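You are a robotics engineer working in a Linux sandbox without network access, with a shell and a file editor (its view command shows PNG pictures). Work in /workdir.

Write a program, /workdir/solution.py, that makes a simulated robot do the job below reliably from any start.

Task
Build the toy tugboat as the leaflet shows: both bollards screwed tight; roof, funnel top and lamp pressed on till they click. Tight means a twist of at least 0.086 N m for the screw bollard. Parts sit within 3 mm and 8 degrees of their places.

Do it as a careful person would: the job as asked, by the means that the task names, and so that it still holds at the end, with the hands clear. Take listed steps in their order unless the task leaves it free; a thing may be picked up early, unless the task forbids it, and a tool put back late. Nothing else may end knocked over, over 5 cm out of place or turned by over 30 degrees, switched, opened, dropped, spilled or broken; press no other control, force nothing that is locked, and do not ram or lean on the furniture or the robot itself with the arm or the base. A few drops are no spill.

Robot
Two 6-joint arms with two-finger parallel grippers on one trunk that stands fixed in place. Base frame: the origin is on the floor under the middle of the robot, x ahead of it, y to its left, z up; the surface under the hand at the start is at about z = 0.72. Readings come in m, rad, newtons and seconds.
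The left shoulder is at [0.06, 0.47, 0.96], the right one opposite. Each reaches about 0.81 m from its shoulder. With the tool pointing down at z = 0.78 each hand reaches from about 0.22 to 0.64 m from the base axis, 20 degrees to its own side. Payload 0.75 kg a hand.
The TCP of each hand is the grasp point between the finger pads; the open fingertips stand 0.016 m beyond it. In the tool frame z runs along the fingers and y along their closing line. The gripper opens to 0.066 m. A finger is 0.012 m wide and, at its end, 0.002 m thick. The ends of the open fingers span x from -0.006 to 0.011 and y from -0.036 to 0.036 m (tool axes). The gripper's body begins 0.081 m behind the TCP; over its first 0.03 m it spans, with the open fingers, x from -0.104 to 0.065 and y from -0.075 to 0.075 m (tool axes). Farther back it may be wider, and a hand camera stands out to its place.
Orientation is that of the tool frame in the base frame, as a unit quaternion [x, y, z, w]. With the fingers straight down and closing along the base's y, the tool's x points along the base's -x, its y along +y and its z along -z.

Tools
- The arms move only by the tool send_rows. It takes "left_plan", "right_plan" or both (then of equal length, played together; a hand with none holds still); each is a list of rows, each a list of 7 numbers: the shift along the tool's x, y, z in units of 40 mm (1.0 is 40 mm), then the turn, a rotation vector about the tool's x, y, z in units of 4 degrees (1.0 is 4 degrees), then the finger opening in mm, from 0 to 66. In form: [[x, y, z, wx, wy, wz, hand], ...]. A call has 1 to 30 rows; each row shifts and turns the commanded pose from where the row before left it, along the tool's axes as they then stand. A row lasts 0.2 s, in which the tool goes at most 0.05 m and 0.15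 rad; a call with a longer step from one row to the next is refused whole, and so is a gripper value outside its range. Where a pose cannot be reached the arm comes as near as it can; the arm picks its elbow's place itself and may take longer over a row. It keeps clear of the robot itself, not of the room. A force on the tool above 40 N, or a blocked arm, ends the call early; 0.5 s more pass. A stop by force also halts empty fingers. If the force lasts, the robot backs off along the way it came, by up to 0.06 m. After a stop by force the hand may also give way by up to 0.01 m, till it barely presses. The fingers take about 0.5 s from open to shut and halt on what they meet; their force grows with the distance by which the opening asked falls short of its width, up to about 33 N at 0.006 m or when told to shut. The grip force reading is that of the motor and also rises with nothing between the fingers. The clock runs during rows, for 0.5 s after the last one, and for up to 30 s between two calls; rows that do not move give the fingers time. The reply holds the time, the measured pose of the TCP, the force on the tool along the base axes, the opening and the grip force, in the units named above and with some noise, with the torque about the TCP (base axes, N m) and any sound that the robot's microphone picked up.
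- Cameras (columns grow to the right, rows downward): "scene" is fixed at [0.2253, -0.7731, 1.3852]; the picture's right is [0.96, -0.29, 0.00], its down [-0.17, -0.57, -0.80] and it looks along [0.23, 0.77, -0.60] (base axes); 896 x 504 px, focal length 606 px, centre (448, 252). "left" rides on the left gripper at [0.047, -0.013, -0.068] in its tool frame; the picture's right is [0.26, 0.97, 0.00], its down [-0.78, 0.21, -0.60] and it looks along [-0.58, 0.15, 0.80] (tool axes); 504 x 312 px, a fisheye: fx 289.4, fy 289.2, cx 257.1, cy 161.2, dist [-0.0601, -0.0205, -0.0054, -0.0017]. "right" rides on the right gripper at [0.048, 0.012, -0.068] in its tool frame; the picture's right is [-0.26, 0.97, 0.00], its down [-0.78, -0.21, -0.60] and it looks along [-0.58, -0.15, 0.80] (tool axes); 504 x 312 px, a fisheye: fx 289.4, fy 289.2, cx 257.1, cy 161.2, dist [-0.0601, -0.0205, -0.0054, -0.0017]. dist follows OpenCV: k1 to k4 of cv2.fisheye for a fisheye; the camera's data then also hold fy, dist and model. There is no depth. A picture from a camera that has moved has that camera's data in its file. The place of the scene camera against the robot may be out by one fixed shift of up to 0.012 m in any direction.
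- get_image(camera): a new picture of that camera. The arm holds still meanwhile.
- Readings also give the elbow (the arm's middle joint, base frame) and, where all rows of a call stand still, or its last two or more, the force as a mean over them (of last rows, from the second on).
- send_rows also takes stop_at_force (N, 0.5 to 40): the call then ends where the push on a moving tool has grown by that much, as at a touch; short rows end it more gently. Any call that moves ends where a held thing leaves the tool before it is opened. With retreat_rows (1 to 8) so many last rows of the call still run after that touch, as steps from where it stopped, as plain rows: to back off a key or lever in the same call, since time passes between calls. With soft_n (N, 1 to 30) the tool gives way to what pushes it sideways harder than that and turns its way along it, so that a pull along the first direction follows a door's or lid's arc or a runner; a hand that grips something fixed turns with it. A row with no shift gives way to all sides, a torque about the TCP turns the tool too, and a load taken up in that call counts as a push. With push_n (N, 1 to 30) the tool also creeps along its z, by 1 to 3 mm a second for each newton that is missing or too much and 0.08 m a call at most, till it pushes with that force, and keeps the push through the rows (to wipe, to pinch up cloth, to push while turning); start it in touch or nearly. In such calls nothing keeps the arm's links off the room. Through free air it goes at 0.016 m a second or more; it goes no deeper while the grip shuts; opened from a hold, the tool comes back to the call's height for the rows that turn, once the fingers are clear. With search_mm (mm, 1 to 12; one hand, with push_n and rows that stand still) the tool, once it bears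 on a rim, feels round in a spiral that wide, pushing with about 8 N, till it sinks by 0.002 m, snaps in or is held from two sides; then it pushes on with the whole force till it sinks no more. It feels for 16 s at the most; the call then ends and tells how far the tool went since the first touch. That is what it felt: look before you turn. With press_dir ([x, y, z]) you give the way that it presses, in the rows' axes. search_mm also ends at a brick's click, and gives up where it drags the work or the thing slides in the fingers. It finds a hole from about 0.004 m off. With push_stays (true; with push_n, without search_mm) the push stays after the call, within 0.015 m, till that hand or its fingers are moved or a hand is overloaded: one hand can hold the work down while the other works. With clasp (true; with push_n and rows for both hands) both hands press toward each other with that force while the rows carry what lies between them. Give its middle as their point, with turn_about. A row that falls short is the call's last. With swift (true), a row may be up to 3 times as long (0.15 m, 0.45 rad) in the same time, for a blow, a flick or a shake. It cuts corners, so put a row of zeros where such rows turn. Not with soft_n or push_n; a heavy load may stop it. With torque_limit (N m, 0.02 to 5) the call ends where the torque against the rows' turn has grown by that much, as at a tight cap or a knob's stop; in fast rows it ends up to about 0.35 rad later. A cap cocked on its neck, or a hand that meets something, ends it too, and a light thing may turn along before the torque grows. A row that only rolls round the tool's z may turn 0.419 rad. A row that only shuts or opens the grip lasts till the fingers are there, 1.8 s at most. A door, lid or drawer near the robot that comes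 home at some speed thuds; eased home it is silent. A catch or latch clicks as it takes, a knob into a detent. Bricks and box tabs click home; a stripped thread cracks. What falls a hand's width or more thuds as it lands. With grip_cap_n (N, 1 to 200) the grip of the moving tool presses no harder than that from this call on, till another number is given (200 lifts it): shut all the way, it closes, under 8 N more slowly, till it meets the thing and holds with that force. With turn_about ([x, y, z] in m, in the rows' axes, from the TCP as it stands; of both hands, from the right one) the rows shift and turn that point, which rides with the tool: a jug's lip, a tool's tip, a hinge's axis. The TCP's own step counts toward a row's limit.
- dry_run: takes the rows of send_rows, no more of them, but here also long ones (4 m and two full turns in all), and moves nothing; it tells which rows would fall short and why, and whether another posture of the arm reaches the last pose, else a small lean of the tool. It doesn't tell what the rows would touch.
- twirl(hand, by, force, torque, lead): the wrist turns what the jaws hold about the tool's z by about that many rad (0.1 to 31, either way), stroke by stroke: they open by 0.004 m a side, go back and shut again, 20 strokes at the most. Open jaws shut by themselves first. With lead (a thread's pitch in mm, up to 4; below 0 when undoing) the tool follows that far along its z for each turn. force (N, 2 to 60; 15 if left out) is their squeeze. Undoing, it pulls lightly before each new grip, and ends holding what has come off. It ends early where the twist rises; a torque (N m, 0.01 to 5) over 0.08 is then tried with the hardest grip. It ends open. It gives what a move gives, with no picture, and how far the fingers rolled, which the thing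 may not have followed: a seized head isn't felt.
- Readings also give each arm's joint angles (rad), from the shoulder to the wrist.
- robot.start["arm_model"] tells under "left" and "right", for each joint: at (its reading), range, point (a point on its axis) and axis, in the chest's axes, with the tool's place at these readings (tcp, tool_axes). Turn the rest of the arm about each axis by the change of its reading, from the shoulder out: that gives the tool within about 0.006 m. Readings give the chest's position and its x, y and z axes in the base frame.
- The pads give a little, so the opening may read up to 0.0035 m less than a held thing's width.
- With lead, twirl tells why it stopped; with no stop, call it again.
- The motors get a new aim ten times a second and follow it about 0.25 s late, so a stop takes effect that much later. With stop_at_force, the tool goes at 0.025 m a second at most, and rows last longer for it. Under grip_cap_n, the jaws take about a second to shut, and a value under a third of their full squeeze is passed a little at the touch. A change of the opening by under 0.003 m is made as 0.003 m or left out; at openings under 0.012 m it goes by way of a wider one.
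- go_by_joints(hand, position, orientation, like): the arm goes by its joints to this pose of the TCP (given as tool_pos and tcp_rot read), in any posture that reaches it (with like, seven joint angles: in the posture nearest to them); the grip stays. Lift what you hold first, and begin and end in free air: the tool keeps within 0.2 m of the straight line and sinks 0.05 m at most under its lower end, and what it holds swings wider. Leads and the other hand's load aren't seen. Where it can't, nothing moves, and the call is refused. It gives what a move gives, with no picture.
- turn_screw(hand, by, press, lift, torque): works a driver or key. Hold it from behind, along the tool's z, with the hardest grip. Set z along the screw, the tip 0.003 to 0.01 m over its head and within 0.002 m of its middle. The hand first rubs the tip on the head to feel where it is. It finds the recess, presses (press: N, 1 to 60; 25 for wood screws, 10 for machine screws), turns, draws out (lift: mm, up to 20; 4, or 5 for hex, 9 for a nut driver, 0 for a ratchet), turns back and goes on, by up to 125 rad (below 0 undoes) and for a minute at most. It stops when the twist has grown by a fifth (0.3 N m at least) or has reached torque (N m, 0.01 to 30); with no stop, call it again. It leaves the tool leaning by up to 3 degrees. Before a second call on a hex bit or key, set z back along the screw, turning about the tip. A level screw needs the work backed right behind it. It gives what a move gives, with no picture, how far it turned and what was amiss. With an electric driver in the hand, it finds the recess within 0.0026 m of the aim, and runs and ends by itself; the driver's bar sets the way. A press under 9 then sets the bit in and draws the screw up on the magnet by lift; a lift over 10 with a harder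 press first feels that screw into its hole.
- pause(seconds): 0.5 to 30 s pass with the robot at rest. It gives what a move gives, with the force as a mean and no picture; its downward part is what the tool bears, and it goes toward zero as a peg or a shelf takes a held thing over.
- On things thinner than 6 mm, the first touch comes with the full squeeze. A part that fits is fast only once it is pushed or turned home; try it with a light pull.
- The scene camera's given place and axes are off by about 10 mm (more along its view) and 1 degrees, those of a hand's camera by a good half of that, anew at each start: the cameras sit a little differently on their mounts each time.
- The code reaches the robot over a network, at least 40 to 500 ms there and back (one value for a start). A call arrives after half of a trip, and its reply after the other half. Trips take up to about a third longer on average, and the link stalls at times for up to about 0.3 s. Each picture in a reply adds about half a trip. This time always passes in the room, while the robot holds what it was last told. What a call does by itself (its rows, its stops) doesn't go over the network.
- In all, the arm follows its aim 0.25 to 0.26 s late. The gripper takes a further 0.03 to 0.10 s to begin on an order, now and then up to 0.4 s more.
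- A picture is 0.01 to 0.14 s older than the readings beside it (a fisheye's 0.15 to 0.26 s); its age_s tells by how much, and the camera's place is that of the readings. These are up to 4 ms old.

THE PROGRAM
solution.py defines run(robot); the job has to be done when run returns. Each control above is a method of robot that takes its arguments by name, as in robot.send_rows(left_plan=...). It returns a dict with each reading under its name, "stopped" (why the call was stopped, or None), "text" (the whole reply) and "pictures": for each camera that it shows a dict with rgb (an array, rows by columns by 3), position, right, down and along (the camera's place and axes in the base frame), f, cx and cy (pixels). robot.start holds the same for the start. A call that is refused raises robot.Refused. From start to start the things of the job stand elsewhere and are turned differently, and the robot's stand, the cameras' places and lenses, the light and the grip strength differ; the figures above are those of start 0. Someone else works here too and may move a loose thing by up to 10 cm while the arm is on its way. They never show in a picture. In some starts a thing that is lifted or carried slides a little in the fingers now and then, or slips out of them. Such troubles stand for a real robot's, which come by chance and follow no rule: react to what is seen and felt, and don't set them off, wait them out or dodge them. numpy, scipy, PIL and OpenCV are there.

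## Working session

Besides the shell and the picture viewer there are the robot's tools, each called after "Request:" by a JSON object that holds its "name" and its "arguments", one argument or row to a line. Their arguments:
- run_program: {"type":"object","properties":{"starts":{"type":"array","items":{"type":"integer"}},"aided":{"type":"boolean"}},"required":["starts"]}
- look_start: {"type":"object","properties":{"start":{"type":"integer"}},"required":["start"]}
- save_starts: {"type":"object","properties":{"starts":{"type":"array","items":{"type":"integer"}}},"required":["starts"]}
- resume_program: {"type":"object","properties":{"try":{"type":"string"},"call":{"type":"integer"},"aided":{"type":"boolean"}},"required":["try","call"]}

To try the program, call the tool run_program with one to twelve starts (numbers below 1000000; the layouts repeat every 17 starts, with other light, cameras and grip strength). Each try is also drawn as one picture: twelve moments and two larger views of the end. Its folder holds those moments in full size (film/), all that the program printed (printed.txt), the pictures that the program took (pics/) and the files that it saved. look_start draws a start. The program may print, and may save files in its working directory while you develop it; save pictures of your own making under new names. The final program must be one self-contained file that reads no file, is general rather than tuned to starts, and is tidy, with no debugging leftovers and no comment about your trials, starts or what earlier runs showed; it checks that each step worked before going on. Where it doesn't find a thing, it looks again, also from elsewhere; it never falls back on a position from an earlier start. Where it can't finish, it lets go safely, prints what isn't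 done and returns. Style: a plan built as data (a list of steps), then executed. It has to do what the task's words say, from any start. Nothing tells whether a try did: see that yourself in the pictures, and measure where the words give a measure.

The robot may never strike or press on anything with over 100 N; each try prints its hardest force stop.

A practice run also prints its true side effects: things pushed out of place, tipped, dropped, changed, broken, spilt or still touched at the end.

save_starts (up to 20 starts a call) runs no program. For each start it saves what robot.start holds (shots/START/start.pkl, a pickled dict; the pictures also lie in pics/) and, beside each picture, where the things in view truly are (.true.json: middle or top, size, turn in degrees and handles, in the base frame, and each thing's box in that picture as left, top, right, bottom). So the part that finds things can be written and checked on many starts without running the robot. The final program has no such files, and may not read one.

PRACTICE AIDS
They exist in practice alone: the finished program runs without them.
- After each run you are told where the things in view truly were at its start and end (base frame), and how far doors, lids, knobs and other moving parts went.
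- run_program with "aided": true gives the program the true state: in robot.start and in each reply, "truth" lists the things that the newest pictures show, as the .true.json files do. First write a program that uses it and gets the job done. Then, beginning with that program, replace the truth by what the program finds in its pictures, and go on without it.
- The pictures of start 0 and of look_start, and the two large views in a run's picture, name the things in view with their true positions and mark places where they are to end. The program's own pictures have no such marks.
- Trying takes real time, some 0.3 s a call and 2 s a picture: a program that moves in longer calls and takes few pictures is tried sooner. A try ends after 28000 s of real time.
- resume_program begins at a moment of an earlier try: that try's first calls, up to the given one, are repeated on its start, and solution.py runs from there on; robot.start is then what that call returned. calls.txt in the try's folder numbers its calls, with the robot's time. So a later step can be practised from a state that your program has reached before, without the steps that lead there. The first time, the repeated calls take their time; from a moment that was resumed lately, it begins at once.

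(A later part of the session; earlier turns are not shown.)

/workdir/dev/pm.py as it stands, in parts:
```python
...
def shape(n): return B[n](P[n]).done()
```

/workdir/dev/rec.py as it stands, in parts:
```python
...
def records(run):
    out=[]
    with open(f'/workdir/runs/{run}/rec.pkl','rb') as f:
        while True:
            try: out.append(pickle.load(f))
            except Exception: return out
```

```bash
cd /workdir; for s in 0 6 7 13 14 15 16; do echo == $s; grep "  press\|  put " runs/029_start$s/log.txt | grep -A1 "press" | grep -v "^--" | cut -c1-170; done; grep "time" runs/029_start0/log.txt | tail -1
```

```text
== 0
 841   press 8 2.62 0.46 [2.8 3.1 11.6] {}
 842   press 13 2.60 0.25 [3.6 3.2 12.6] {}
 843   press 18 2.49 0.48 [2.5 2.0 14.0] {}
 844   press 24 1.58 0.40 [6.9 6.3 16.6] {'heard': 'snap'}
 844   put True 1.58 0.40
 898   press 8 3.28 1.42 [-1.6 -1.0 7.1] {}
 899   press 13 3.10 1.32 [2.3 1.1 13.2] {}
 900   press 18 3.09 1.10 [-0.7 -0.2 15.2] {}
 901   press 24 3.00 1.03 [2.2 1.3 18.8] {}
 902   press 30 2.00 0.97 [6.3 3.1 19.3] {'heard': 'snap'}
 902   put True 2.00 0.97
1007   press 8 4.67 1.19 [0.0 -0.4 9.5] {}
1008   press 13 4.68 1.61 [1.1 -0.7 12.2] {}
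1009   press 18 4.14 2.21 [-2.0 -2.2 16.0] {}
1010   press 24 3.94 2.21 [-4.2 -2.1 19.8] {}
1011   press 30 3.10 2.29 [-2.7 -1.5 22.6] {'heard': 'snap'}
1011   put True 3.10 2.29
== 6
1417   press 8 4.11 1.57 [0.5 0.5 8.4] {}
1418   press 13 3.97 1.85 [1.4 0.6 10.7] {}
1419   press 18 3.27 2.96 [3.5 3.3 13.6] {'heard': 'snap'}
1419   put True 3.27 2.96
1513   press 8 3.06 1.87 [-0.5 -0.9 9.0] {}
1514   press 13 2.97 2.33 [-0.4 -1.0 11.9] {}
1515   press 18 2.07 2.06 [0.1 0.9 14.8] {'heard': 'snap'}
1515   put True 2.07 2.06
== 7
 756   press 8 2.48 1.19 [-0.9 -0.5 8.8] {}
 757   press 13 2.38 1.09 [0.4 -0.1 13.3] {}
 758   press 18 2.17 1.15 [0.7 0.9 16.2] {}
 759   press 24 1.49 0.93 [0.5 1.7 18.7] {'heard': 'snap'}
 759   put True 1.49 0.93
 811   press 8 3.22 1.33 [-0.3 -0.7 9.0] {}
 812   press 13 3.03 1.26 [1.1 1.3 12.9] {}
 813   press 18 2.94 1.35 [0.6 -0.5 16.4] {}
 814   press 24 1.74 1.07 [0.8 0.3 20.0] {'heard': 'snap'}
 814   put True 1.74 1.07
 918   press 8 3.41 1.07 [0.4 -0.6 10.6] {}
 919   press 13 3.20 0.61 [-0.2 0.3 13.8] {}
 920   press 18 2.05 0.50 [-1.2 -1.3 17.4] {'heard': 'snap'}
 920   put True 2.05 0.50
== 13
 737   press 8 2.82 0.38 [0.7 0.3 8.8] {}
 738   press 13 1.82 0.85 [0.7 0.5 11.9] {'heard': 'snap'}
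 738   put True 1.82 0.85
 793   press 8 3.60 0.35 [2.1 1.6 10.4] {}
 794   press 13 3.41 0.38 [2.7 3.5 14.3] {}
 795   press 18 3.30 0.32 [1.3 1.8 15.8] {}
 796   press 24 2.41 1.68 [0.2 0.1 16.7] {'heard': 'snap'}
 796   put True 2.41 1.68
 949   press 8 1.54 1.56 [1.2 0.2 8.3] {'heard': 'snap'}
 949   put True 1.54 1.56
== 14
 945   press 8 2.34 0.65 [2.4 2.5 6.3] {}
 946   press 13 2.13 0.97 [2.5 2.0 10.7] {}
 947   press 18 2.01 1.23 [4.1 3.4 15.0] {}
 948   press 24 1.82 1.11 [3.3 2.8 17.5] {}
 949   press 30 1.26 1.69 [5.0 4.6 20.2] {'heard': 'snap'}
 949   put True 1.26 1.69
 996   press 8 3.15 2.40 [0.5 1.4 8.7] {}
 997   press 13 3.13 1.97 [-0.8 -0.3 10.2] {}
 998   press 18 3.03 1.92 [0.9 0.2 15.7] {}
 999   press 24 2.22 1.87 [1.2 1.1 18.4] {'heard': 'snap'}
 999   put True 2.22 1.87
1135   press 8 2.19 0.54 [0.7 0.6 10.0] {}
1136   press 13 1.38 0.81 [-0.4 0.3 12.2] {'heard': 'snap'}
1136   put True 1.38 0.81
== 15
 710   press 8 1.86 0.57 [0.2 -0.6 8.4] {}
 711   press 13 1.58 0.57 [-1.5 -2.4 10.6] {}
 712   press 18 1.39 0.37 [1.1 1.6 15.1] {}
 713   press 24 0.59 0.39 [0.7 1.6 20.0] {'heard': 'snap'}
 713   put True 0.59 0.39
 760   press 8 2.73 0.87 [-1.2 -0.3 10.9] {}
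 761   press 13 2.70 0.74 [2.5 1.7 14.8] {}
 762   press 18 2.51 0.58 [2.5 2.0 16.4] {}
 763   press 24 1.92 1.16 [0.4 1.4 17.5] {'heard': 'snap'}
 763   put True 1.92 1.16
 871   press 8 9.85 1.75 [-0.5 0.0 9.7] {}
 872   press 13 9.61 1.58 [0.9 -0.2 12.1] {}
 873   press 18 9.51 1.43 [-0.3 0.3 15.5] {}
 874   press 24 9.28 1.28 [1.7 -0.1 19.9] {}
 875   press 30 9.23 1.49 [0.1 -0.7 23.1] {}
 876   press 37 9.04 1.44 [1.2 0.2 27.4] {}
 877   press 45 -51.27 24.73 [-0.1 0.6 0.7] {}
 877   put False -51.27 24.73
 890   press 8 1.24 2.16 [0.3 1.0 5.2] {}
 891   press 13 0.62 2.05 [-1.0 -0.3 13.2] {}
 892   press 18 0.65 2.53 [-0.3 -0.1 15.8] {}
 893   press 24 -0.02 3.47 [-1.3 -1.3 19.9] {}
 894   press 30 -0.39 4.36 [-0.9 -0.6 23.2] {}
 895   press 37 -51.56 23.23 [0.0 -0.7 -0.2] {}
 895   put False -51.56 23.23
 906   press 8 -12.37 4.39 [0.1 -0.2 1.3] {}
 906   put False -12.37 4.39
 964   press 8 1.85 1.82 [-1.3 -1.3 9.4] {}
 965   press 13 1.45 1.16 [-0.7 -1.3 11.7] {}
 966   press 18 0.36 0.96 [-1.2 -1.1 15.6] {'heard': 'snap'}
 966   put True 0.36 0.96
== 16
 770   press 8 2.42 0.54 [2.8 -2.0 9.7] {}
 771   press 13 2.30 0.57 [2.0 -2.1 12.5] {}
 772   press 18 2.20 0.88 [3.1 -2.7 15.1] {}
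 773   press 24 2.09 1.50 [3.3 -4.1 18.6] {}
 774   press 30 0.76 2.61 [4.1 -5.3 20.7] {'heard': 'snap'}
 774   put True 0.76 2.61
 827   press 8 3.43 0.83 [0.2 0.7 11.1] {}
 828   press 13 3.37 0.39 [-1.3 -1.9 12.9] {}
 829   press 18 3.18 0.60 [3.4 2.1 16.6] {}
 830   press 24 2.17 0.87 [0.1 0.1 17.1] {'heard': 'snap'}
 830   put True 2.17 0.87
 950   press 8 8.99 0.71 [-0.2 -0.3 8.1] {}
 951   press 13 8.71 1.55 [0.3 -0.1 13.0] {}
 952   press 18 8.49 1.83 [-0.1 -0.1 15.8] {}
 953   press 24 8.28 1.77 [1.7 0.6 19.0] {}
 954   press 30 8.11 2.67 [0.0 1.2 21.4] {}
 955   press 37 -16.14 5.27 [3.7 2.6 18.6] {'heard': 'thud'}
 955   put False -16.14 5.27
1069 time winding up 1978 real 3137 cpu 115
```

```bash
cd /workdir/dev; cat > t31.py <<'E'
import sys; from rec import *; import glob
from scipy.spatial.transform import Rotation as R
run=os.path.basename(sorted(glob.glob(f'/workdir/runs/{sys.argv[1]}'))[0]); lo,hi=int(sys.argv[2]),int(sys.argv[3])
for n,name,kw,r in records(run):
    if lo<=n<=hi and name!='note':
        s='left' if 'left_plan' in kw or kw.get('hand')=='left' or kw.get('camera')=='left' else 'right'
        T=[(t['name'][-7:],np.round(np.array(t['centre'])*1000,1).tolist(),t['yaw']) for t in r.get('truth',[]) if any(k in t['name'] for k in sys.argv[4:]) and t['centre'][2]>0.76]
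        if s+'_tcp_rot' in r:
            M=R.from_quat(r[s+'_tcp_rot']).as_matrix(); print(n,name[:4],len(kw.get(s+'_plan',[])),f"yaw {np.degrees(np.arctan2(M[1,1],M[0,1])):.1f}",r[s+'_opening'],r[s+'_ft_torque'][2],bool(r['stopped']),T)
        else: print(n,name,T)
E
python3 t31.py 029_start0 378 395 bollard deck; python3 t31.py 029_start0 520 536 bollard deck;  python3 t31.py 029_start13 332 348 bollard deck
```

```text
378 send 11 yaw 7.2 0.0246 0.01 False [('ug deck', [561.0, -76.0, 781.0], -89.0)]
379 send 2 yaw 6.9 0.0246 0.0 False [('ug deck', [561.0, -76.0, 781.0], -89.0)]
380 send 1 yaw 7.1 0.0347 0.0 False [('ug deck', [561.0, -76.0, 781.0], -89.0)]
381 go_b 0 yaw 7.0 0.0347 0.02 False [('ug deck', [561.0, -76.0, 781.0], -89.0)]
382 send 13 yaw 89.6 0.0347 -0.04 False [('ug deck', [561.0, -76.0, 781.0], -89.0)]
383 send 1 yaw 89.8 0.0246 0.06 False [('ug deck', [561.0, -76.0, 781.0], -89.0)]
384 send 11 yaw 59.3 0.0244 -0.18 True [('ug deck', [560.0, -75.0, 781.0], -89.0)]
385 send 2 yaw 59.4 0.0244 -0.15 False [('ug deck', [560.0, -76.0, 782.0], -89.0)]
386 send 1 yaw 59.4 0.0353 0.02 False [('ug deck', [560.0, -76.0, 781.0], -89.0)]
387 go_b 0 yaw 59.2 0.0353 0.02 False [('ug deck', [560.0, -76.0, 781.0], -89.0)]
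388 send 6 yaw 89.3 0.0353 -0.01 False [('ug deck', [560.0, -76.0, 781.0], -89.0)]
389 send 1 yaw 89.8 0.0244 -0.03 False [('ug deck', [561.0, -76.0, 781.0], -89.0)]
390 send 5 yaw 88.8 0.0244 -0.28 True [('ug deck', [560.0, -76.0, 781.0], -89.0)]
391 send 2 yaw 89.0 0.0244 -0.03 False [('ug deck', [561.0, -77.0, 782.0], -89.0)]
392 send 1 yaw 89.0 0.0353 -0.01 False [('ug deck', [561.0, -76.0, 782.0], -89.0)]
393 go_b 0 yaw 89.0 0.0353 -0.02 False [('ug deck', [561.0, -76.0, 782.0], -89.0)]
394 send 9 yaw 89.4 0.0353 -0.01 False [('ug deck', [561.0, -76.0, 782.0], -89.0)]
395 get_image [('ug deck', [561.0, -76.0, 782.0], -89.0)]
520 send 2 yaw 33.1 0.0244 0.09 False [('ug deck', [560.0, -76.0, 781.0], -89.0), ('bollard', [562.0, -181.0, 788.0], -40.0)]
521 send 1 yaw 33.1 0.0353 -0.03 False [('ug deck', [560.0, -76.0, 781.0], -89.0), ('bollard', [562.0, -181.0, 788.0], -40.0)]
522 go_b 0 yaw 33.1 0.0353 0.0 False [('ug deck', [560.0, -76.0, 781.0], -89.0), ('bollard', [562.0, -181.0, 788.0], -40.0)]
523 send 26 yaw -148.6 0.0353 -0.01 False [('ug deck', [560.0, -76.0, 781.0], -89.0), ('bollard', [562.0, -181.0, 788.0], -40.0)]
524 send 1 yaw -148.5 0.0244 -0.05 False [('ug deck', [559.0, -76.0, 781.0], -89.0), ('bollard', [560.0, -182.0, 788.0], -40.0)]
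525 send 25 yaw -160.9 0.0244 -0.18 True [('ug deck', [559.0, -76.0, 781.0], -89.0), ('bollard', [560.0, -182.0, 788.0], -56.0)]
526 send 2 yaw -160.8 0.0244 -0.08 False [('ug deck', [559.0, -76.0, 782.0], -89.0), ('bollard', [560.0, -181.0, 788.0], -56.0)]
527 send 1 yaw -160.6 0.0353 0.0 False [('ug deck', [559.0, -76.0, 781.0], -89.0), ('bollard', [560.0, -181.0, 788.0], -56.0)]
528 go_b 0 yaw -160.7 0.0353 0.01 False [('ug deck', [559.0, -76.0, 781.0], -89.0), ('bollard', [560.0, -181.0, 788.0], -56.0)]
529 send 4 yaw -148.5 0.0353 -0.03 False [('ug deck', [559.0, -76.0, 781.0], -89.0), ('bollard', [560.0, -181.0, 788.0], -56.0)]
530 send 1 yaw -148.4 0.0246 -0.05 False [('ug deck', [560.0, -76.0, 781.0], -89.0), ('bollard', [561.0, -181.0, 788.0], -55.0)]
531 send 6 yaw -159.4 0.0244 -0.25 True [('ug deck', [559.0, -76.0, 781.0], -89.0), ('bollard', [561.0, -181.0, 788.0], -56.0)]
532 send 2 yaw -159.0 0.0244 0.01 False [('ug deck', [560.0, -75.0, 782.0], -89.0), ('bollard', [561.0, -181.0, 788.0], -56.0)]
533 send 1 yaw -158.8 0.0353 -0.04 False [('ug deck', [560.0, -75.0, 781.0], -89.0), ('bollard', [562.0, -181.0, 788.0], -56.0)]
534 go_b 0 yaw -158.9 0.0353 -0.01 False [('ug deck', [560.0, -75.0, 781.0], -89.0), ('bollard', [562.0, -181.0, 788.0], -56.0)]
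535 send 6 yaw -159.1 0.0353 -0.01 False [('ug deck', [560.0, -75.0, 781.0], -89.0), ('bollard', [562.0, -181.0, 788.0], -56.0)]
536 get_image [('ug deck', [560.0, -75.0, 781.0], -89.0), ('bollard', [562.0, -181.0, 788.0], -56.0)]
332 go_b 0 yaw -37.9 0.0356 0.0 False [('ug deck', [462.0, 23.0, 781.0], -90.0), ('bollard', [462.0, 133.0, 788.0], -75.0)]
333 send 26 yaw 140.7 0.0356 0.0 False [('ug deck', [462.0, 23.0, 781.0], -90.0), ('bollard', [462.0, 133.0, 788.0], -75.0)]
334 send 5 yaw 140.6 0.0356 0.01 False [('ug deck', [462.0, 23.0, 781.0], -90.0), ('bollard', [462.0, 133.0, 788.0], -75.0)]
335 send 5 yaw 140.9 0.0356 0.03 False [('ug deck', [462.0, 23.0, 781.0], -90.0), ('bollard', [462.0, 133.0, 788.0], -75.0)]
336 send 1 yaw 140.8 0.0244 -0.02 False [('ug deck', [462.0, 22.0, 781.0], -91.0), ('bollard', [462.0, 132.0, 788.0], -75.0)]
337 send 25 yaw 99.9 0.0244 -0.21 True [('ug deck', [462.0, 23.0, 781.0], -91.0), ('bollard', [462.0, 132.0, 788.0], -118.0)]
338 send 2 yaw 100.2 0.0244 -0.14 False [('ug deck', [462.0, 22.0, 783.0], -91.0), ('bollard', [462.0, 132.0, 790.0], -118.0)]
339 send 1 yaw 100.4 0.0354 -0.04 False [('ug deck', [462.0, 23.0, 781.0], -91.0), ('bollard', [462.0, 133.0, 788.0], -118.0)]
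340 go_b 0 yaw 100.4 0.0354 0.01 False [('ug deck', [462.0, 23.0, 781.0], -91.0), ('bollard', [462.0, 133.0, 788.0], -118.0)]
341 send 7 yaw 140.4 0.0354 -0.06 False [('ug deck', [462.0, 23.0, 781.0], -91.0), ('bollard', [462.0, 133.0, 788.0], -118.0)]
342 send 1 yaw 141.1 0.0244 0.05 False [('ug deck', [462.0, 23.0, 781.0], -90.0), ('bollard', [461.0, 133.0, 788.0], -118.0)]
343 send 7 yaw 138.5 0.0244 -0.22 True [('ug deck', [462.0, 23.0, 781.0], -90.0), ('bollard', [461.0, 133.0, 788.0], -118.0)]
344 send 2 yaw 138.7 0.0244 -0.19 False [('ug deck', [462.0, 23.0, 782.0], -90.0), ('bollard', [462.0, 133.0, 789.0], -118.0)]
345 send 1 yaw 138.8 0.0352 -0.04 False [('ug deck', [462.0, 23.0, 781.0], -90.0), ('bollard', [462.0, 133.0, 788.0], -118.0)]
346 go_b 0 yaw 138.9 0.0352 -0.02 False [('ug deck', [462.0, 23.0, 781.0], -90.0), ('bollard', [462.0, 133.0, 788.0], -118.0)]
347 send 6 yaw 138.8 0.0352 -0.02 False [('ug deck', [462.0, 23.0, 781.0], -90.0), ('bollard', [462.0, 133.0, 788.0], -118.0)]
348 get_image [('ug deck', [462.0, 23.0, 781.0], -90.0), ('bollard', [462.0, 133.0, 788.0], -118.0)]
```

```bash
cd /workdir; sed -n '/STEP lamp/,$p' runs/029_start15/log.txt | head -75 | cut -c1-190
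```

```text
 840 STEP lamp
 840 lamp right tilt -40.00 toll 2.82 
 843   look 0.93 trim [0.5 0.2 0.4 0.0 0.1 -0.0] part 1.34/107 [-0.0 -2.8 -1.6 1.8 -0.0 -0.0] None/boat/[-1.7 0.3 -0.4] o0843
 845     steer 10.00 0.00 [2.0 0.2 5.9] 2.07 owed 0.43 F [-2.3 0.6 1.3]
 846     steer 4.51 0.00 [0.9 -0.6 0.6] 1.08 owed 0.00 F [-2.2 0.2 1.1]
 847   gripped 13.60 14.40 1.21 0.59
 848     in hand 3 0.70 [0.3 0.0 -0.0 -0.0 -0.1 0.1]
 848   look 0.79 trim [0.6 0.1 0.3 -0.0 0.1 0.0] host None/boat/[-1.7 0.3 -0.4] o0848
 852     in hand 1 0.49 [-0.1 -0.1 0.0 -0.1 -0.1 0.0]
 852     in hand 7 0.65 [-2.8 -0.2 0.6 -0.1 -2.2 0.0]
 852   look 0.69 trim [1.0 0.1 -0.2 -0.1 -0.3 -0.1] host [-0.0 0.0 0.1 0.0 -0.1 -0.0]/boat/[-2.2 0.1 -0.4] o0852
 854     in hand 1 0.56 [-0.0 -0.1 -0.0 -0.2 -0.1 0.0]
 854     in hand 7 0.58 [-2.4 -0.1 0.7 -0.0 0.3 0.1]
 854   look 0.66 trim [0.8 0.1 -0.2 -0.0 -0.3 -0.2] host [0.1 0.0 -0.0 -0.1 0.1 -0.0]/boat/[-1.7 0.1 -0.5] o0854
 855     steer 3.85 0.00 [-1.8 0.2 10.3] 1.78 owed 0.00 F [-0.1 -0.7 1.1]
 856     steer 0.00 0.00 [1.7 1.5 10.7] 2.24 owed 0.00 F [1.9 0.3 3.1]
 857     steer 5.00 0.00 [-1.2 1.4 10.3] 1.82 owed 4.62 F [-2.1 -1.5 5.8]
 858     steer 1.00 3.00 [0.5 1.4 10.4] 1.44 owed 5.62 F [0.5 -0.1 5.9]
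 859     steer 1.00 4.00 [-0.8 1.4 10.1] 1.67 owed 6.31 F [-1.1 -1.6 7.1]
 860     in hand 1 0.56 [0.0 0.0 0.0 -0.0 0.0 -0.0]
 860     in hand 7 0.57 [0.2 0.0 0.0 -0.1 0.6 -0.0]
 860   look 0.74 trim [1.0 0.2 -0.1 -0.0 -0.3 -0.2] host [0.0 0.0 0.0 -0.1 0.0 0.0]/boat/[-1.6 0.2 -0.5] o0860
 861     steer 1.00 5.00 [0.0 1.8 10.0] 1.78 owed 7.31 F [-1.2 -2.0 7.5]
 862     steer 0.00 6.00 [0.0 0.9 10.0] 0.87 owed 7.24 F [0.4 0.2 9.2]
 863     steer 0.00 7.00 [-0.2 0.4 9.9] 0.42 owed 7.20 F [0.2 -0.3 7.5]
 864     in hand 1 0.65 [0.0 -0.0 -0.0 -0.1 0.0 0.0]
 864   look 0.81 trim [1.1 0.3 -0.3 -0.1 -0.4 -0.2] host [0.0 0.0 -0.0 -0.1 0.0 0.0]/boat/[-1.8 0.5 -0.3] o0864
 865     steer 0.00 7.00 [-0.4 -0.1 10.2] 0.37 owed 7.20 F [-0.7 0.5 4.2]
 866     steer 0.00 7.00 [-0.6 -0.6 10.2] 0.84 owed 7.20 F [-0.6 -0.8 6.4]
 867     steer 0.00 7.00 [-0.2 0.2 10.1] 0.28 owed 7.13 F [-1.9 -1.7 6.8]
 868     in hand 1 0.58 [0.0 -0.0 -0.0 -0.0 0.0 0.0]
 868   look 0.80 trim [1.3 0.3 -0.4 -0.1 -0.4 -0.2] host [0.0 -0.2 0.0 0.0 0.0 -0.0]/boat/[-1.8 0.4 -0.4] o0868
 869     steer 0.00 7.00 [1.0 0.9 10.0] 1.32 owed 7.13 F [-0.1 -0.6 9.8]
 870     steer 0.00 7.00 [2.2 -0.7 9.9] 2.32 owed 7.05 F [-0.5 -0.4 8.7]
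 871   press 8 9.85 1.75 [-0.5 0.0 9.7] {}
 872   press 13 9.61 1.58 [0.9 -0.2 12.1] {}
 873   press 18 9.51 1.43 [-0.3 0.3 15.5] {}
 874   press 24 9.28 1.28 [1.7 -0.1 19.9] {}
 875   press 30 9.23 1.49 [0.1 -0.7 23.1] {}
 876   press 37 9.04 1.44 [1.2 0.2 27.4] {}
 877   press 45 -51.27 24.73 [-0.1 0.6 0.7] {}
 877   put False -51.27 24.73
 880     in hand 1 0.07 [0.0 -0.0 0.0 0.1 0.0 0.0]
 880     in hand 7 0.18 [0.2 -0.0 1.2 0.1 0.5 0.0]
 880   look 0.70 trim [1.4 0.3 -0.3 -0.1 -0.4 -0.2] host [-0.0 -0.2 0.1 -0.0 -0.0 0.0]/boat/[-1.4 -0.1 -0.6] o0880
 881     steer 0.00 0.00 [0.2 0.5 16.0] 0.56 owed 0.00 F [-0.7 0.0 -0.8]
 882     steer 4.00 0.00 [1.3 0.2 14.6] 1.33 owed 2.55 F [3.1 0.9 -0.5]
 883     steer 1.50 0.00 [0.8 0.8 13.6] 1.13 owed 3.14 F [2.4 2.3 -0.6]
 884     steer 1.50 0.00 [-0.6 0.4 13.1] 0.72 owed 4.07 F [0.8 1.1 -1.2]
 885     steer 1.50 0.00 [0.7 -0.2 12.4] 0.72 owed 4.89 F [0.4 0.4 -1.8]
 886     steer 1.00 3.00 [-0.1 1.2 13.2] 1.18 owed 5.89 F [2.9 0.9 -0.6]
 887     steer 1.00 4.00 [-1.0 -0.7 11.6] 1.27 owed 0.00 F [-0.3 0.0 -0.1]
 888     steer 5.00 0.00 [0.1 -0.2 8.1] 0.20 owed 1.50 F [1.7 1.0 0.3]
 889     steer 3.50 0.00 [0.9 0.3 6.2] 0.91 owed 3.10 F [1.0 1.0 0.3]
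 890   press 8 1.24 2.16 [0.3 1.0 5.2] {}
 891   press 13 0.62 2.05 [-1.0 -0.3 13.2] {}
 892   press 18 0.65 2.53 [-0.3 -0.1 15.8] {}
 893   press 24 -0.02 3.47 [-1.3 -1.3 19.9] {}
 894   press 30 -0.39 4.36 [-0.9 -0.6 23.2] {}
 895   press 37 -51.56 23.23 [0.0 -0.7 -0.2] {}
 895   put False -51.56 23.23
 898     in hand 1 0.15 [-0.0 0.1 -0.1 -0.0 -0.0 -0.0]
 898     in hand 7 0.21 [-0.4 0.2 1.2 -0.0 9.5 -0.0]
 898   look 0.69 trim [1.4 0.3 -0.2 -0.1 -0.4 -0.2] host [-0.1 -0.1 0.1 0.0 -0.1 0.0]/boat/[-1.1 0.3 -0.5] o0898
 899     steer 0.00 0.00 [1.2 -0.0 22.1] 1.19 owed 0.00 F [1.9 0.8 -1.4]
 900     steer 10.00 0.00 [1.9 -3.4 10.9] 3.88 owed 0.00 F [1.5 1.3 -1.4]
 901     steer 0.00 0.00 [-0.5 -1.0 12.1] 1.10 owed 0.00 F [1.0 0.6 -1.1]
 902     steer 5.00 0.00 [1.5 -1.9 5.8] 2.40 owed 0.00 F [3.3 1.9 -0.7]
 903     steer 4.84 0.00 [-0.4 -0.0 2.4] 0.39 owed 1.42 F [2.6 1.6 -1.1]
 904     steer 1.50 0.00 [0.9 -0.7 2.1] 1.18 owed 2.65 F [3.5 1.9 -0.7]
 905     steer 1.50 0.00 [0.3 -0.7 0.5] 0.75 owed 0.00 F [2.7 1.0 -0.7]
 906   press 8 -12.37 4.39 [0.1 -0.2 1.3] {}
 906   put False -12.37 4.39
 907 !! setback lamp the lamp did not go in
 912     in hand 1 -0.00 [-0.0 -0.0 0.0 -0.0 -0.0 0.0]
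```

```bash
cd /workdir; sed -n '/STEP lamp/,$p' runs/029_start16/log.txt | head -60 | cut -c1-190
```

```text
 920 STEP lamp
 920 lamp right tilt -35.00 toll 2.84 
 923   look 1.00 trim [0.4 0.5 -0.6 -0.1 0.0 0.0] part 1.34/100 [-0.0 -2.3 -0.3 0.6 -0.0 0.0] None/boat/[-1.3 1.8 0.9] o0923
 925     steer 10.00 0.00 [1.7 0.6 5.1] 1.83 owed 0.00 F [-0.1 -0.8 1.2]
 926     steer 4.11 0.00 [-0.1 -0.8 1.2] 0.78 owed 0.21 F [-2.0 -2.5 0.9]
 927   gripped 13.40 14.40 0.86 0.80
 928     in hand 3 0.71 [0.7 -0.1 -0.1 0.0 -0.1 0.1]
 928   look 1.00 trim [0.6 0.5 -0.6 -0.1 0.0 0.1] host None/boat/[-1.3 1.8 0.9] o0928
 932     in hand 1 0.60 [0.0 0.0 0.0 -0.1 -0.1 -0.0]
 932   look 0.82 trim [1.4 0.2 0.5 -0.0 -0.3 -0.1] host [-0.1 -0.0 0.1 0.1 -0.1 -0.0]/boat/[-1.7 2.2 0.9] o0932
 934     in hand 1 0.61 [-0.0 0.0 -0.0 -0.0 -0.1 -0.0]
 934   look 0.82 trim [1.4 0.0 0.5 0.0 -0.4 -0.1] host [-0.1 -0.0 0.1 -0.0 -0.1 -0.0]/boat/[-1.8 2.2 0.9] o0934
 935     steer 5.76 0.00 [-0.8 -0.0 10.6] 0.78 owed 0.00 F [0.8 0.1 0.2]
 936     steer 5.00 0.00 [-1.3 1.1 9.6] 1.73 owed 3.98 F [-1.3 -0.4 4.6]
 937     steer 1.00 3.00 [-0.0 1.5 9.6] 1.51 owed 4.98 F [1.3 1.4 5.8]
 938     steer 1.00 4.00 [-1.8 1.4 9.5] 2.31 owed 5.90 F [-1.4 -1.4 4.9]
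 939     in hand 1 0.62 [0.0 -0.0 -0.1 -0.0 -0.0 0.0]
 939   look 0.85 trim [1.6 -0.0 0.6 0.1 -0.4 -0.2] host [-0.1 0.1 0.2 -0.0 -0.1 0.0]/boat/[-1.5 2.5 1.2] o0939
 940     steer 1.00 5.00 [-0.5 1.2 9.1] 1.29 owed 6.90 F [-1.6 -0.7 5.3]
 941     steer 1.00 6.00 [1.3 1.1 9.2] 1.71 owed 7.90 F [1.2 0.6 6.6]
 942     steer 0.00 7.00 [0.4 2.5 9.3] 2.54 owed 7.90 F [1.5 1.0 7.3]
 943     in hand 1 0.64 [0.0 -0.0 -0.1 -0.0 -0.0 0.0]
 943   look 0.88 trim [1.6 0.3 0.6 0.0 -0.5 -0.2] host [0.0 0.3 -0.0 -0.1 0.0 0.0]/boat/[-1.1 3.3 1.8] o0943
 944     steer 0.00 7.00 [-1.6 1.0 9.2] 1.87 owed 7.90 F [2.1 1.4 8.2]
 945     steer 0.00 7.00 [-1.1 -1.2 9.2] 1.61 owed 7.90 F [1.0 0.0 7.8]
 946     steer 0.00 7.00 [0.4 -0.3 9.3] 0.50 owed 7.90 F [-1.0 -0.2 6.0]
 947     in hand 1 0.64 [0.0 0.0 -0.1 0.0 0.0 0.0]
 947   look 0.84 trim [1.8 0.3 0.6 0.0 -0.4 -0.1] host [-0.0 0.2 0.1 -0.0 -0.0 0.0]/boat/[-0.8 3.5 1.9] o0947
 948     steer 0.00 7.00 [-1.9 1.5 8.8] 2.40 owed 7.80 F [0.6 0.5 7.1]
 949     steer 0.00 7.00 [1.1 0.2 9.1] 1.13 owed 7.80 F [-0.1 0.9 5.9]
 950   press 8 8.99 0.71 [-0.2 -0.3 8.1] {}
 951   press 13 8.71 1.55 [0.3 -0.1 13.0] {}
 952   press 18 8.49 1.83 [-0.1 -0.1 15.8] {}
 953   press 24 8.28 1.77 [1.7 0.6 19.0] {}
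 954   press 30 8.11 2.67 [0.0 1.2 21.4] {}
 955   press 37 -16.14 5.27 [3.7 2.6 18.6] {'heard': 'thud'}
 955   put False -16.14 5.27
 957 !! setback lamp the lamp has slipped out
 960 STEP lamp
 963   sits? [14.8 16.3 16.4] 4.95 -0.12 0.14 None/boat/[-1.2 2.1 1.3] o0963
 966   sits? [21.6 17.9 16.7] 1.22 -0.99 0.30 None/boat/[-0.6 2.0 1.1] o0966
 975   seek [512.4 -2.9 743.0] [lamp] o0975 o0975 o0975
 984   seek [513.7 -3.2 743.0] [lamp] o0984 o0984 o0984
 995   seek [383.9 123.5 738.0] [lamp] o0995 o0995 o0995
1004   seek [583.9 123.5 738.0] [lamp] o1004 o1004 o1004
1015   seek [383.9 -56.5 738.0] [lamp] o1015 o1015 o1015
1024   seek [583.9 -56.5 738.0] [lamp] o1024 o1024 o1024
1035   seek [383.9 313.5 738.0] [lamp] o1035 o1035 o1035
1044   seek [583.9 313.5 738.0] [lamp] o1044 o1044 o1044
1055   seek [383.9 -246.5 738.0] [lamp] o1055 o1055 o1055
1064   seek [583.9 -246.5 738.0] [lamp] o1064 o1064 o1064
1064 !! setback lamp no lamp is to be seen
1065 STEP lamp
1076   seek [383.4 123.4 738.0] [lamp] o1076 o1076 o1076
1085   seek [583.4 123.4 738.0] [lamp] o1085 o1085 o1085
1096   seek [383.4 -56.6 738.0] [lamp] o1096 o1096 o1096
1105   seek [583.4 -56.6 738.0] [lamp] o1105 o1105 o1105
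1116   seek [383.4 313.4 738.0] [lamp] o1116 o1116 o1116
1125   seek [583.4 313.4 738.0] [lamp] o1125 o1125 o1125
1136   seek [383.4 -246.6 738.0] [lamp] o1136 o1136 o1136
```

```bash
cd /workdir; cat mont.py; python3 - <<'E'
import cv2,numpy as np,glob
def crop(run,n):
    im=cv2.imread(f'/workdir/runs/{run}/o{n:04d}.jpg'); print(im.shape); return im
ims=[crop('029_start15',n) for n in (848,854,864)]+[crop('029_start16',n) for n in (928,934,943)]
h,w=ims[0].shape[:2]
ims=[cv2.resize(i[int(h*0.35):int(h*0.95),int(w*0.3):int(w*0.7)],None,fx=1.3,fy=1.3) for i in ims]
cv2.imwrite('/workdir/v/a.png',np.vstack([np.hstack(ims[:3]),np.hstack(ims[3:])]))
E
ls runs/029_start15/pics | head -3; cat dev/draw.py
```

```text
import cv2,numpy as np,sys
def mont(ims,out,cols=2,scale=1.8,rot=False,labels=None):
    L=[]
    for i,im in enumerate(ims):
        if isinstance(im,str): im=cv2.imread(im)
        if rot: im=im[::-1,::-1]
        im=cv2.resize(np.ascontiguousarray(im),None,fx=scale,fy=scale,interpolation=cv2.INTER_CUBIC)
        if labels: cv2.putText(im,str(labels[i]),(4,16),0,0.55,(0,255,255),1,cv2.LINE_AA)
        L.append(im)
    h=max(i.shape[0] for i in L); w=max(i.shape[1] for i in L)
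    L=[np.pad(i,((0,h-i.shape[0]),(0,w-i.shape[1]),(0,0))) for i in L]
    while len(L)%cols: L.append(L[0]*0)
    cv2.imwrite(out,np.vstack([np.hstack(L[k:k+cols]) for k in range(0,len(L),cols)]))
if __name__=='__main__':
    import os
    mont(sys.argv[4:],sys.argv[1],int(sys.argv[2]),float(sys.argv[3]),labels=[os.path.basename(p) for p in sys.argv[4:]])
(624, 1008, 3)
(624, 1008, 3)
(624, 1008, 3)
(624, 1008, 3)
(624, 1008, 3)
(624, 1008, 3)
000_left.json
000_left.png
000_right.json
from vis import *
def overlay(pic,camera,bodies,wanted=None,scale=2,reach=None,spacing=2.0,guard=None):
    im=cv2.resize(np.ascontiguousarray(np.clip(pic.soft,0,255).astype(np.uint8)[:,:,::-1]),None,fx=scale,fy=scale,interpolation=cv2.INTER_CUBIC)
    if wanted is None: wanted=range(len(bodies))
    for e in expected_edges(pic,camera,bodies,wanted,spacing,guard):
        if reach: match_edges(pic,e,reach)
        for i,p in enumerate(e.pixels):
            q=((p+0.5)*scale-0.5)
            col=(0,255,0)
            if reach: col=(0,0,255) if e.weight[i]==0 else (0,255,0) if abs(e.offset[i])<0.7 else (255,0,255)
            x,y=int(round(q[0])),int(round(q[1]))
            im[y,x]=col
            if scale>=3: im[y:y+2,x:x+2]=col
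    return im
def synth(pic,camera,bodies):
    u,v=np.meshgrid(np.arange(pic.size[0]),np.arange(pic.size[1]))
    d,o,c,_=render(camera,bodies,pic.rays(np.c_[u.ravel(),v.ravel()]))
    return np.clip(c,0,255).reshape(pic.size[1],pic.size[0],3).astype(np.uint8)[:,:,::-1]
def ortho(pic,camera,T,xr,yr,res):
    """view of plane z=0 of frame T; image right = +x, up = +y"""
    xs=np.arange(xr[0],xr[1],res); ys=np.arange(yr[1],yr[0],-res)
    X,Y=np.meshgrid(xs,ys); P=np.stack([X,Y,0*X],-1)
    px=pic.project(carry(inverse(camera)@T,P)).astype(np.float32)
    return cv2.remap(np.clip(pic.soft,0,255).astype(np.uint8)[:,:,::-1].copy(),px,None,cv2.INTER_CUBIC)
def grid(im,xr,yr,res,step=0.01):
    im=im.copy()
    for x in np.arange(np.ceil(xr[0]/step)*step,xr[1],step):
        u=int(round((x-xr[0])/res)); cv2.putText(im,str(int(round(x*1000))),(u-10,12),0,0.35,(0,255,255),1)
        for y in np.arange(np.ceil(yr[0]/step)*step,yr[1],step):
            v=int(round((yr[1]-y)/res)); cv2.drawMarker(im,(u,v),(255,255,0),cv2.MARKER_CROSS,3)
    for y in np.arange(np.ceil(yr[0]/step)*step,yr[1],step):
        cv2.putText(im,str(int(round(y*1000))),(0,int(round((yr[1]-y)/res))+4),0,0.35,(0,255,255),1)
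    return im
```

View /workdir/v/a.png

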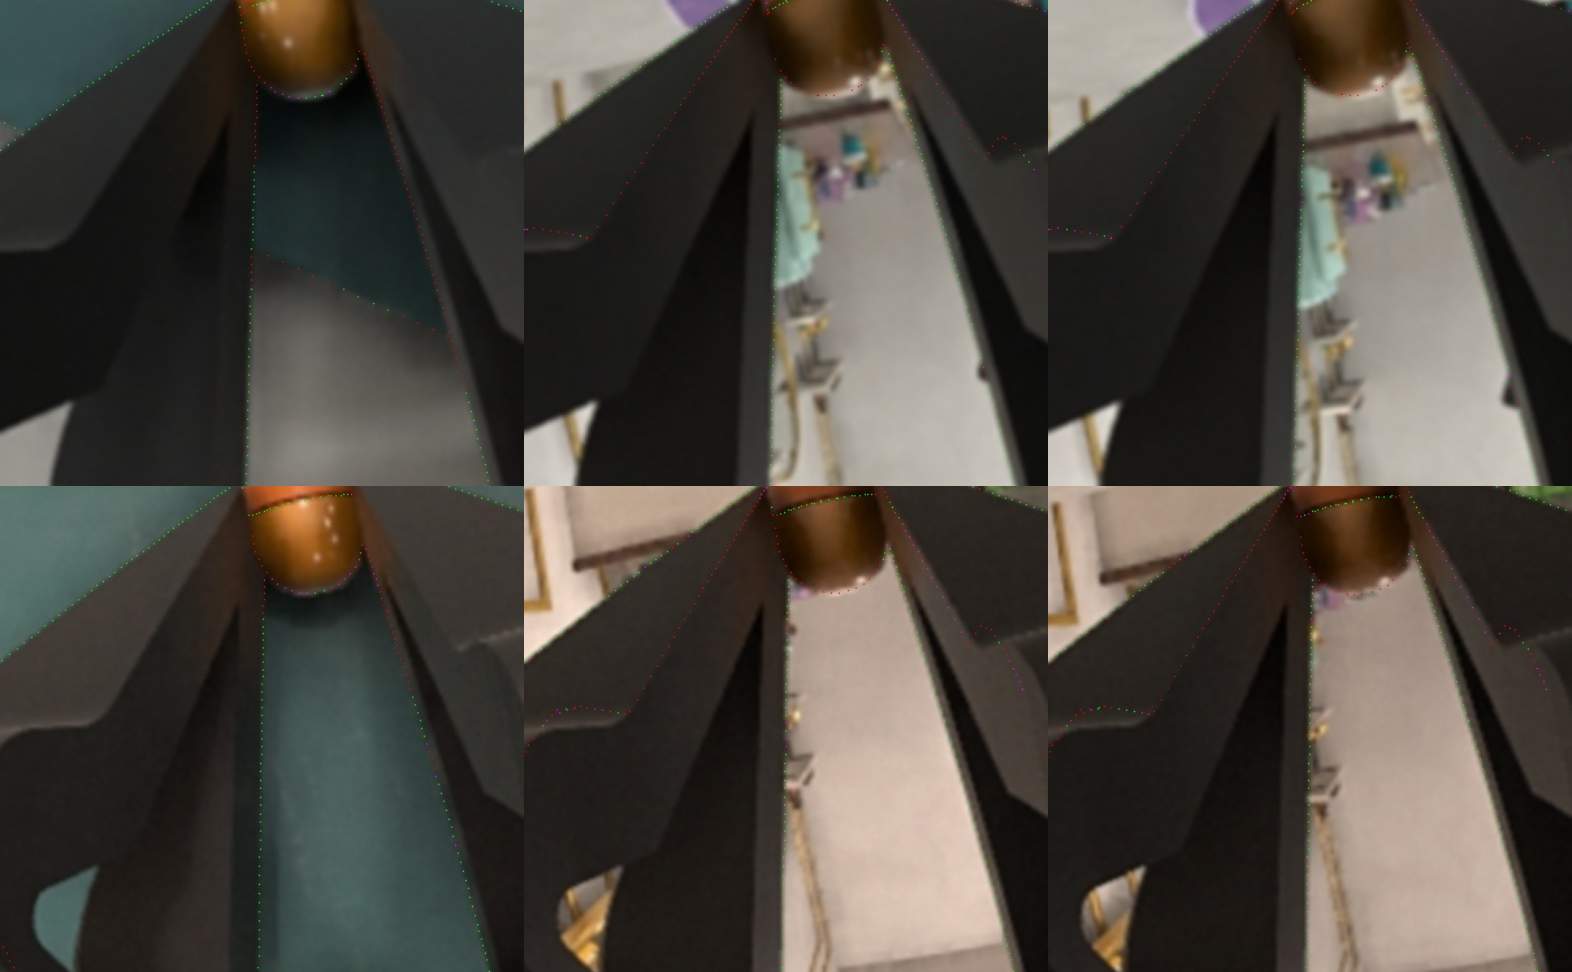

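```bash
cd /workdir; python3 - <<'E'
import cv2,numpy as np,glob
def crop(run,n): return cv2.imread(f'/workdir/runs/{run}/o{n:04d}.jpg')
ims=[crop('029_start15',n) for n in (848,854,864)]+[crop('029_start16',n) for n in (928,934,943)]
ims=[cv2.resize(i[0:300,380:680],None,fx=1.7,fy=1.7,interpolation=cv2.INTER_CUBIC)[::-1,::-1] for i in ims]
cv2.imwrite('/workdir/v/a.png',np.vstack([np.hstack(ims[:3]),np.hstack(ims[3:])]))
E
for s in 0 7 13 14; do sed -n '/STEP lamp/,/put /p' runs/029_start$s/log.txt | grep -v "  look\|press" | cut -c1-120; done
```

```text
 984 STEP lamp
 984 lamp right tilt 20.00 toll 4.11 
 989     steer 10.00 0.00 [-0.6 -0.6 3.9] 0.93 owed 0.00 F [1.0 1.0 1.6]
 990     steer 2.94 0.00 [0.2 -0.6 1.2] 0.65 owed 0.25 F [0.3 -0.1 0.7]
 991   gripped 13.40 14.40 0.70 0.95
 992     in hand 3 0.65 [-1.2 -0.3 -0.1 0.0 0.0 -0.1]
 996     in hand 1 0.52 [0.1 -0.1 -0.4 -0.1 -0.1 0.0]
 996     in hand 7 0.64 [-1.8 0.3 -2.5 -0.1 2.6 -0.1]
 998     in hand 1 0.72 [0.0 0.1 0.3 -0.1 0.2 -0.0]
 999     steer 4.42 0.00 [-1.5 -0.1 11.9] 1.48 owed 0.00 F [-3.2 -1.6 2.2]
1000     steer 0.00 0.00 [-0.4 0.2 11.5] 0.42 owed 0.00 F [-0.9 -1.3 1.8]
1001     steer 5.00 0.00 [1.3 0.8 11.7] 1.54 owed 5.00 F [-1.9 -0.9 3.8]
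1002     steer 1.00 3.00 [0.7 0.9 11.7] 1.15 owed 6.00 F [0.2 -1.0 5.0]
1003     steer 1.00 4.00 [-0.5 0.9 11.7] 0.97 owed 7.00 F [-1.1 -0.1 4.1]
1004     in hand 1 0.69 [0.1 0.0 0.0 -0.0 0.1 -0.0]
1005     steer 1.00 5.00 [-1.5 -0.3 4.9] 1.51 owed 0.00 F [-2.3 -0.9 3.3]
1006     steer 3.86 0.00 [0.8 0.6 5.0] 0.99 owed 3.86 F [1.0 0.2 3.1]
1011   put True 3.10 2.29
 895 STEP lamp
 895 lamp right tilt -35.00 toll 2.89 
 900     steer 10.00 0.00 [2.2 1.5 4.8] 2.64 owed 0.00 F [-0.2 -1.1 0.3]
 901     steer 3.83 0.00 [-0.5 0.4 1.4] 0.71 owed 0.43 F [-1.8 -0.1 1.1]
 902   gripped 13.60 14.40 0.94 1.33
 903     in hand 3 0.64 [0.6 -0.2 -0.1 0.0 -0.1 -0.2]
 907     in hand 1 0.56 [-0.1 0.1 0.0 0.1 -0.1 -0.0]
 909     in hand 1 0.58 [-0.1 0.0 -0.0 0.0 -0.1 -0.0]
 910     steer 0.00 0.00 [-2.2 -0.5 12.3] 2.22 owed 0.00 F [0.0 -1.4 0.7]
 911     steer 0.00 0.00 [-1.5 0.5 13.0] 1.61 owed 0.00 F [-1.2 -1.3 -0.7]
 912     steer 0.00 0.00 [0.6 0.4 13.4] 0.75 owed 0.00 F [0.2 0.2 1.1]
 913     steer 1.50 0.00 [-0.7 0.4 12.2] 0.76 owed 0.28 F [-0.1 -0.1 1.4]
 914     steer 4.72 0.00 [0.3 -0.2 8.0] 0.38 owed 0.50 F [-0.3 -0.1 0.8]
 915     steer 4.50 0.00 [-1.0 0.1 3.8] 1.00 owed 0.32 F [-1.0 0.6 -0.1]
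 916     steer 2.48 0.00 [0.3 0.7 3.7] 0.76 owed 2.71 F [0.3 -1.3 3.3]
 917     steer 1.50 0.00 [0.3 0.5 3.4] 0.62 owed 3.91 F [-1.0 -2.1 6.0]
 920   put True 2.05 0.50
 906 STEP lamp
 906 lamp right tilt -30.00 toll 18.19 relay
 913     steer 10.00 0.00 [0.2 1.0 5.2] 1.08 owed 0.00 F [0.3 -0.3 0.5]
 914     steer 4.22 0.00 [-0.4 0.1 1.2] 0.39 owed 0.18 F [-0.3 -1.7 0.5]
 915   gripped 19.20 20.30 0.39 1.18
 916     in hand 3 0.74 [0.8 0.5 0.0 0.0 0.0 0.4]
 920     in hand 1 0.75 [-0.1 0.0 -0.1 -0.1 0.0 0.1]
 922     in hand 1 0.77 [0.0 0.0 -0.0 -0.0 0.0 0.0]
 923     steer 5.00 0.00 [0.1 -0.2 3.0] 0.25 owed 0.00 F [0.1 0.0 1.2]
 924     steer 5.00 0.00 [0.6 -0.0 -0.7] 0.58 owed 1.28 F [0.1 -0.4 5.6]
 925     steer 1.50 0.00 [1.2 0.1 -0.8] 1.17 owed 2.67 F [-0.4 0.1 6.2]
 927   opened 36.20 36.20 [0.9 1.6 -0.2]
 929 lamp right tilt -35.00 toll 2.39 
 934     steer 10.00 0.00 [-1.1 0.1 4.5] 1.07 owed 0.00 F [-1.4 -1.5 0.8]
 935     steer 3.46 0.00 [0.3 0.8 1.1] 0.91 owed 0.05 F [-1.4 -1.6 0.9]
 936   gripped 13.60 14.40 0.61 1.34
 937     in hand 3 0.65 [0.5 -0.1 -0.1 0.0 -0.1 0.2]
 941     in hand 1 0.60 [-0.0 0.1 0.0 -0.3 -0.1 -0.0]
 943     in hand 1 0.61 [-0.0 0.1 0.0 -0.2 -0.0 -0.0]
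 944     steer 5.94 0.00 [-1.1 0.0 10.2] 1.07 owed 0.00 F [-1.0 -0.8 0.4]
 945     steer 0.00 0.00 [-1.0 -0.6 8.6] 1.16 owed 0.00 F [-0.7 0.1 1.0]
 946     steer 5.00 0.00 [-0.8 0.0 3.4] 0.81 owed 0.00 F [-1.8 -1.3 1.5]
 947     steer 2.45 0.00 [0.8 0.9 3.5] 1.19 owed 2.45 F [0.5 0.2 0.7]
 948     steer 1.50 0.00 [-1.1 0.4 3.3] 1.17 owed 3.79 F [-1.1 -0.9 2.6]
 949   put True 1.54 1.56
1113 STEP lamp
1113 lamp right tilt 30.00 toll 5.05 
1118     steer 10.00 0.00 [0.5 1.6 6.1] 1.69 owed 0.00 F [-1.4 -0.4 0.4]
1119     steer 5.11 0.00 [0.2 -0.9 1.4] 0.94 owed 0.38 F [-0.9 0.1 -0.9]
1120   gripped 13.50 14.40 1.18 1.77
1121     in hand 3 0.45 [-3.3 0.0 0.0 0.0 0.1 -0.1]
1125     in hand 1 0.49 [0.1 -0.1 -0.2 0.0 0.0 -0.0]
1127     in hand 1 0.43 [0.0 -0.0 -0.0 -0.0 0.0 -0.0]
1128     steer 0.00 0.00 [-0.1 -1.4 15.4] 1.42 owed 0.00 F [0.3 0.3 1.0]
1129     steer 0.00 0.00 [-0.2 0.1 17.1] 0.22 owed 0.00 F [-0.6 -0.5 0.9]
1130     steer 5.09 0.00 [-0.3 -0.9 10.0] 0.94 owed 0.00 F [-1.3 -0.1 0.8]
1131     steer 5.00 0.00 [0.1 0.1 6.0] 0.16 owed 0.96 F [-1.0 -0.7 0.6]
1132     steer 4.04 0.00 [0.4 -0.1 3.0] 0.37 owed 1.07 F [-0.7 -0.1 2.6]
1133     steer 1.50 0.00 [-0.2 0.2 3.0] 0.27 owed 2.56 F [-1.1 0.1 2.6]
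1134     steer 1.50 0.00 [0.8 -0.1 3.1] 0.83 owed 4.06 F [-0.7 0.8 1.8]
1136   put True 1.38 0.81
```

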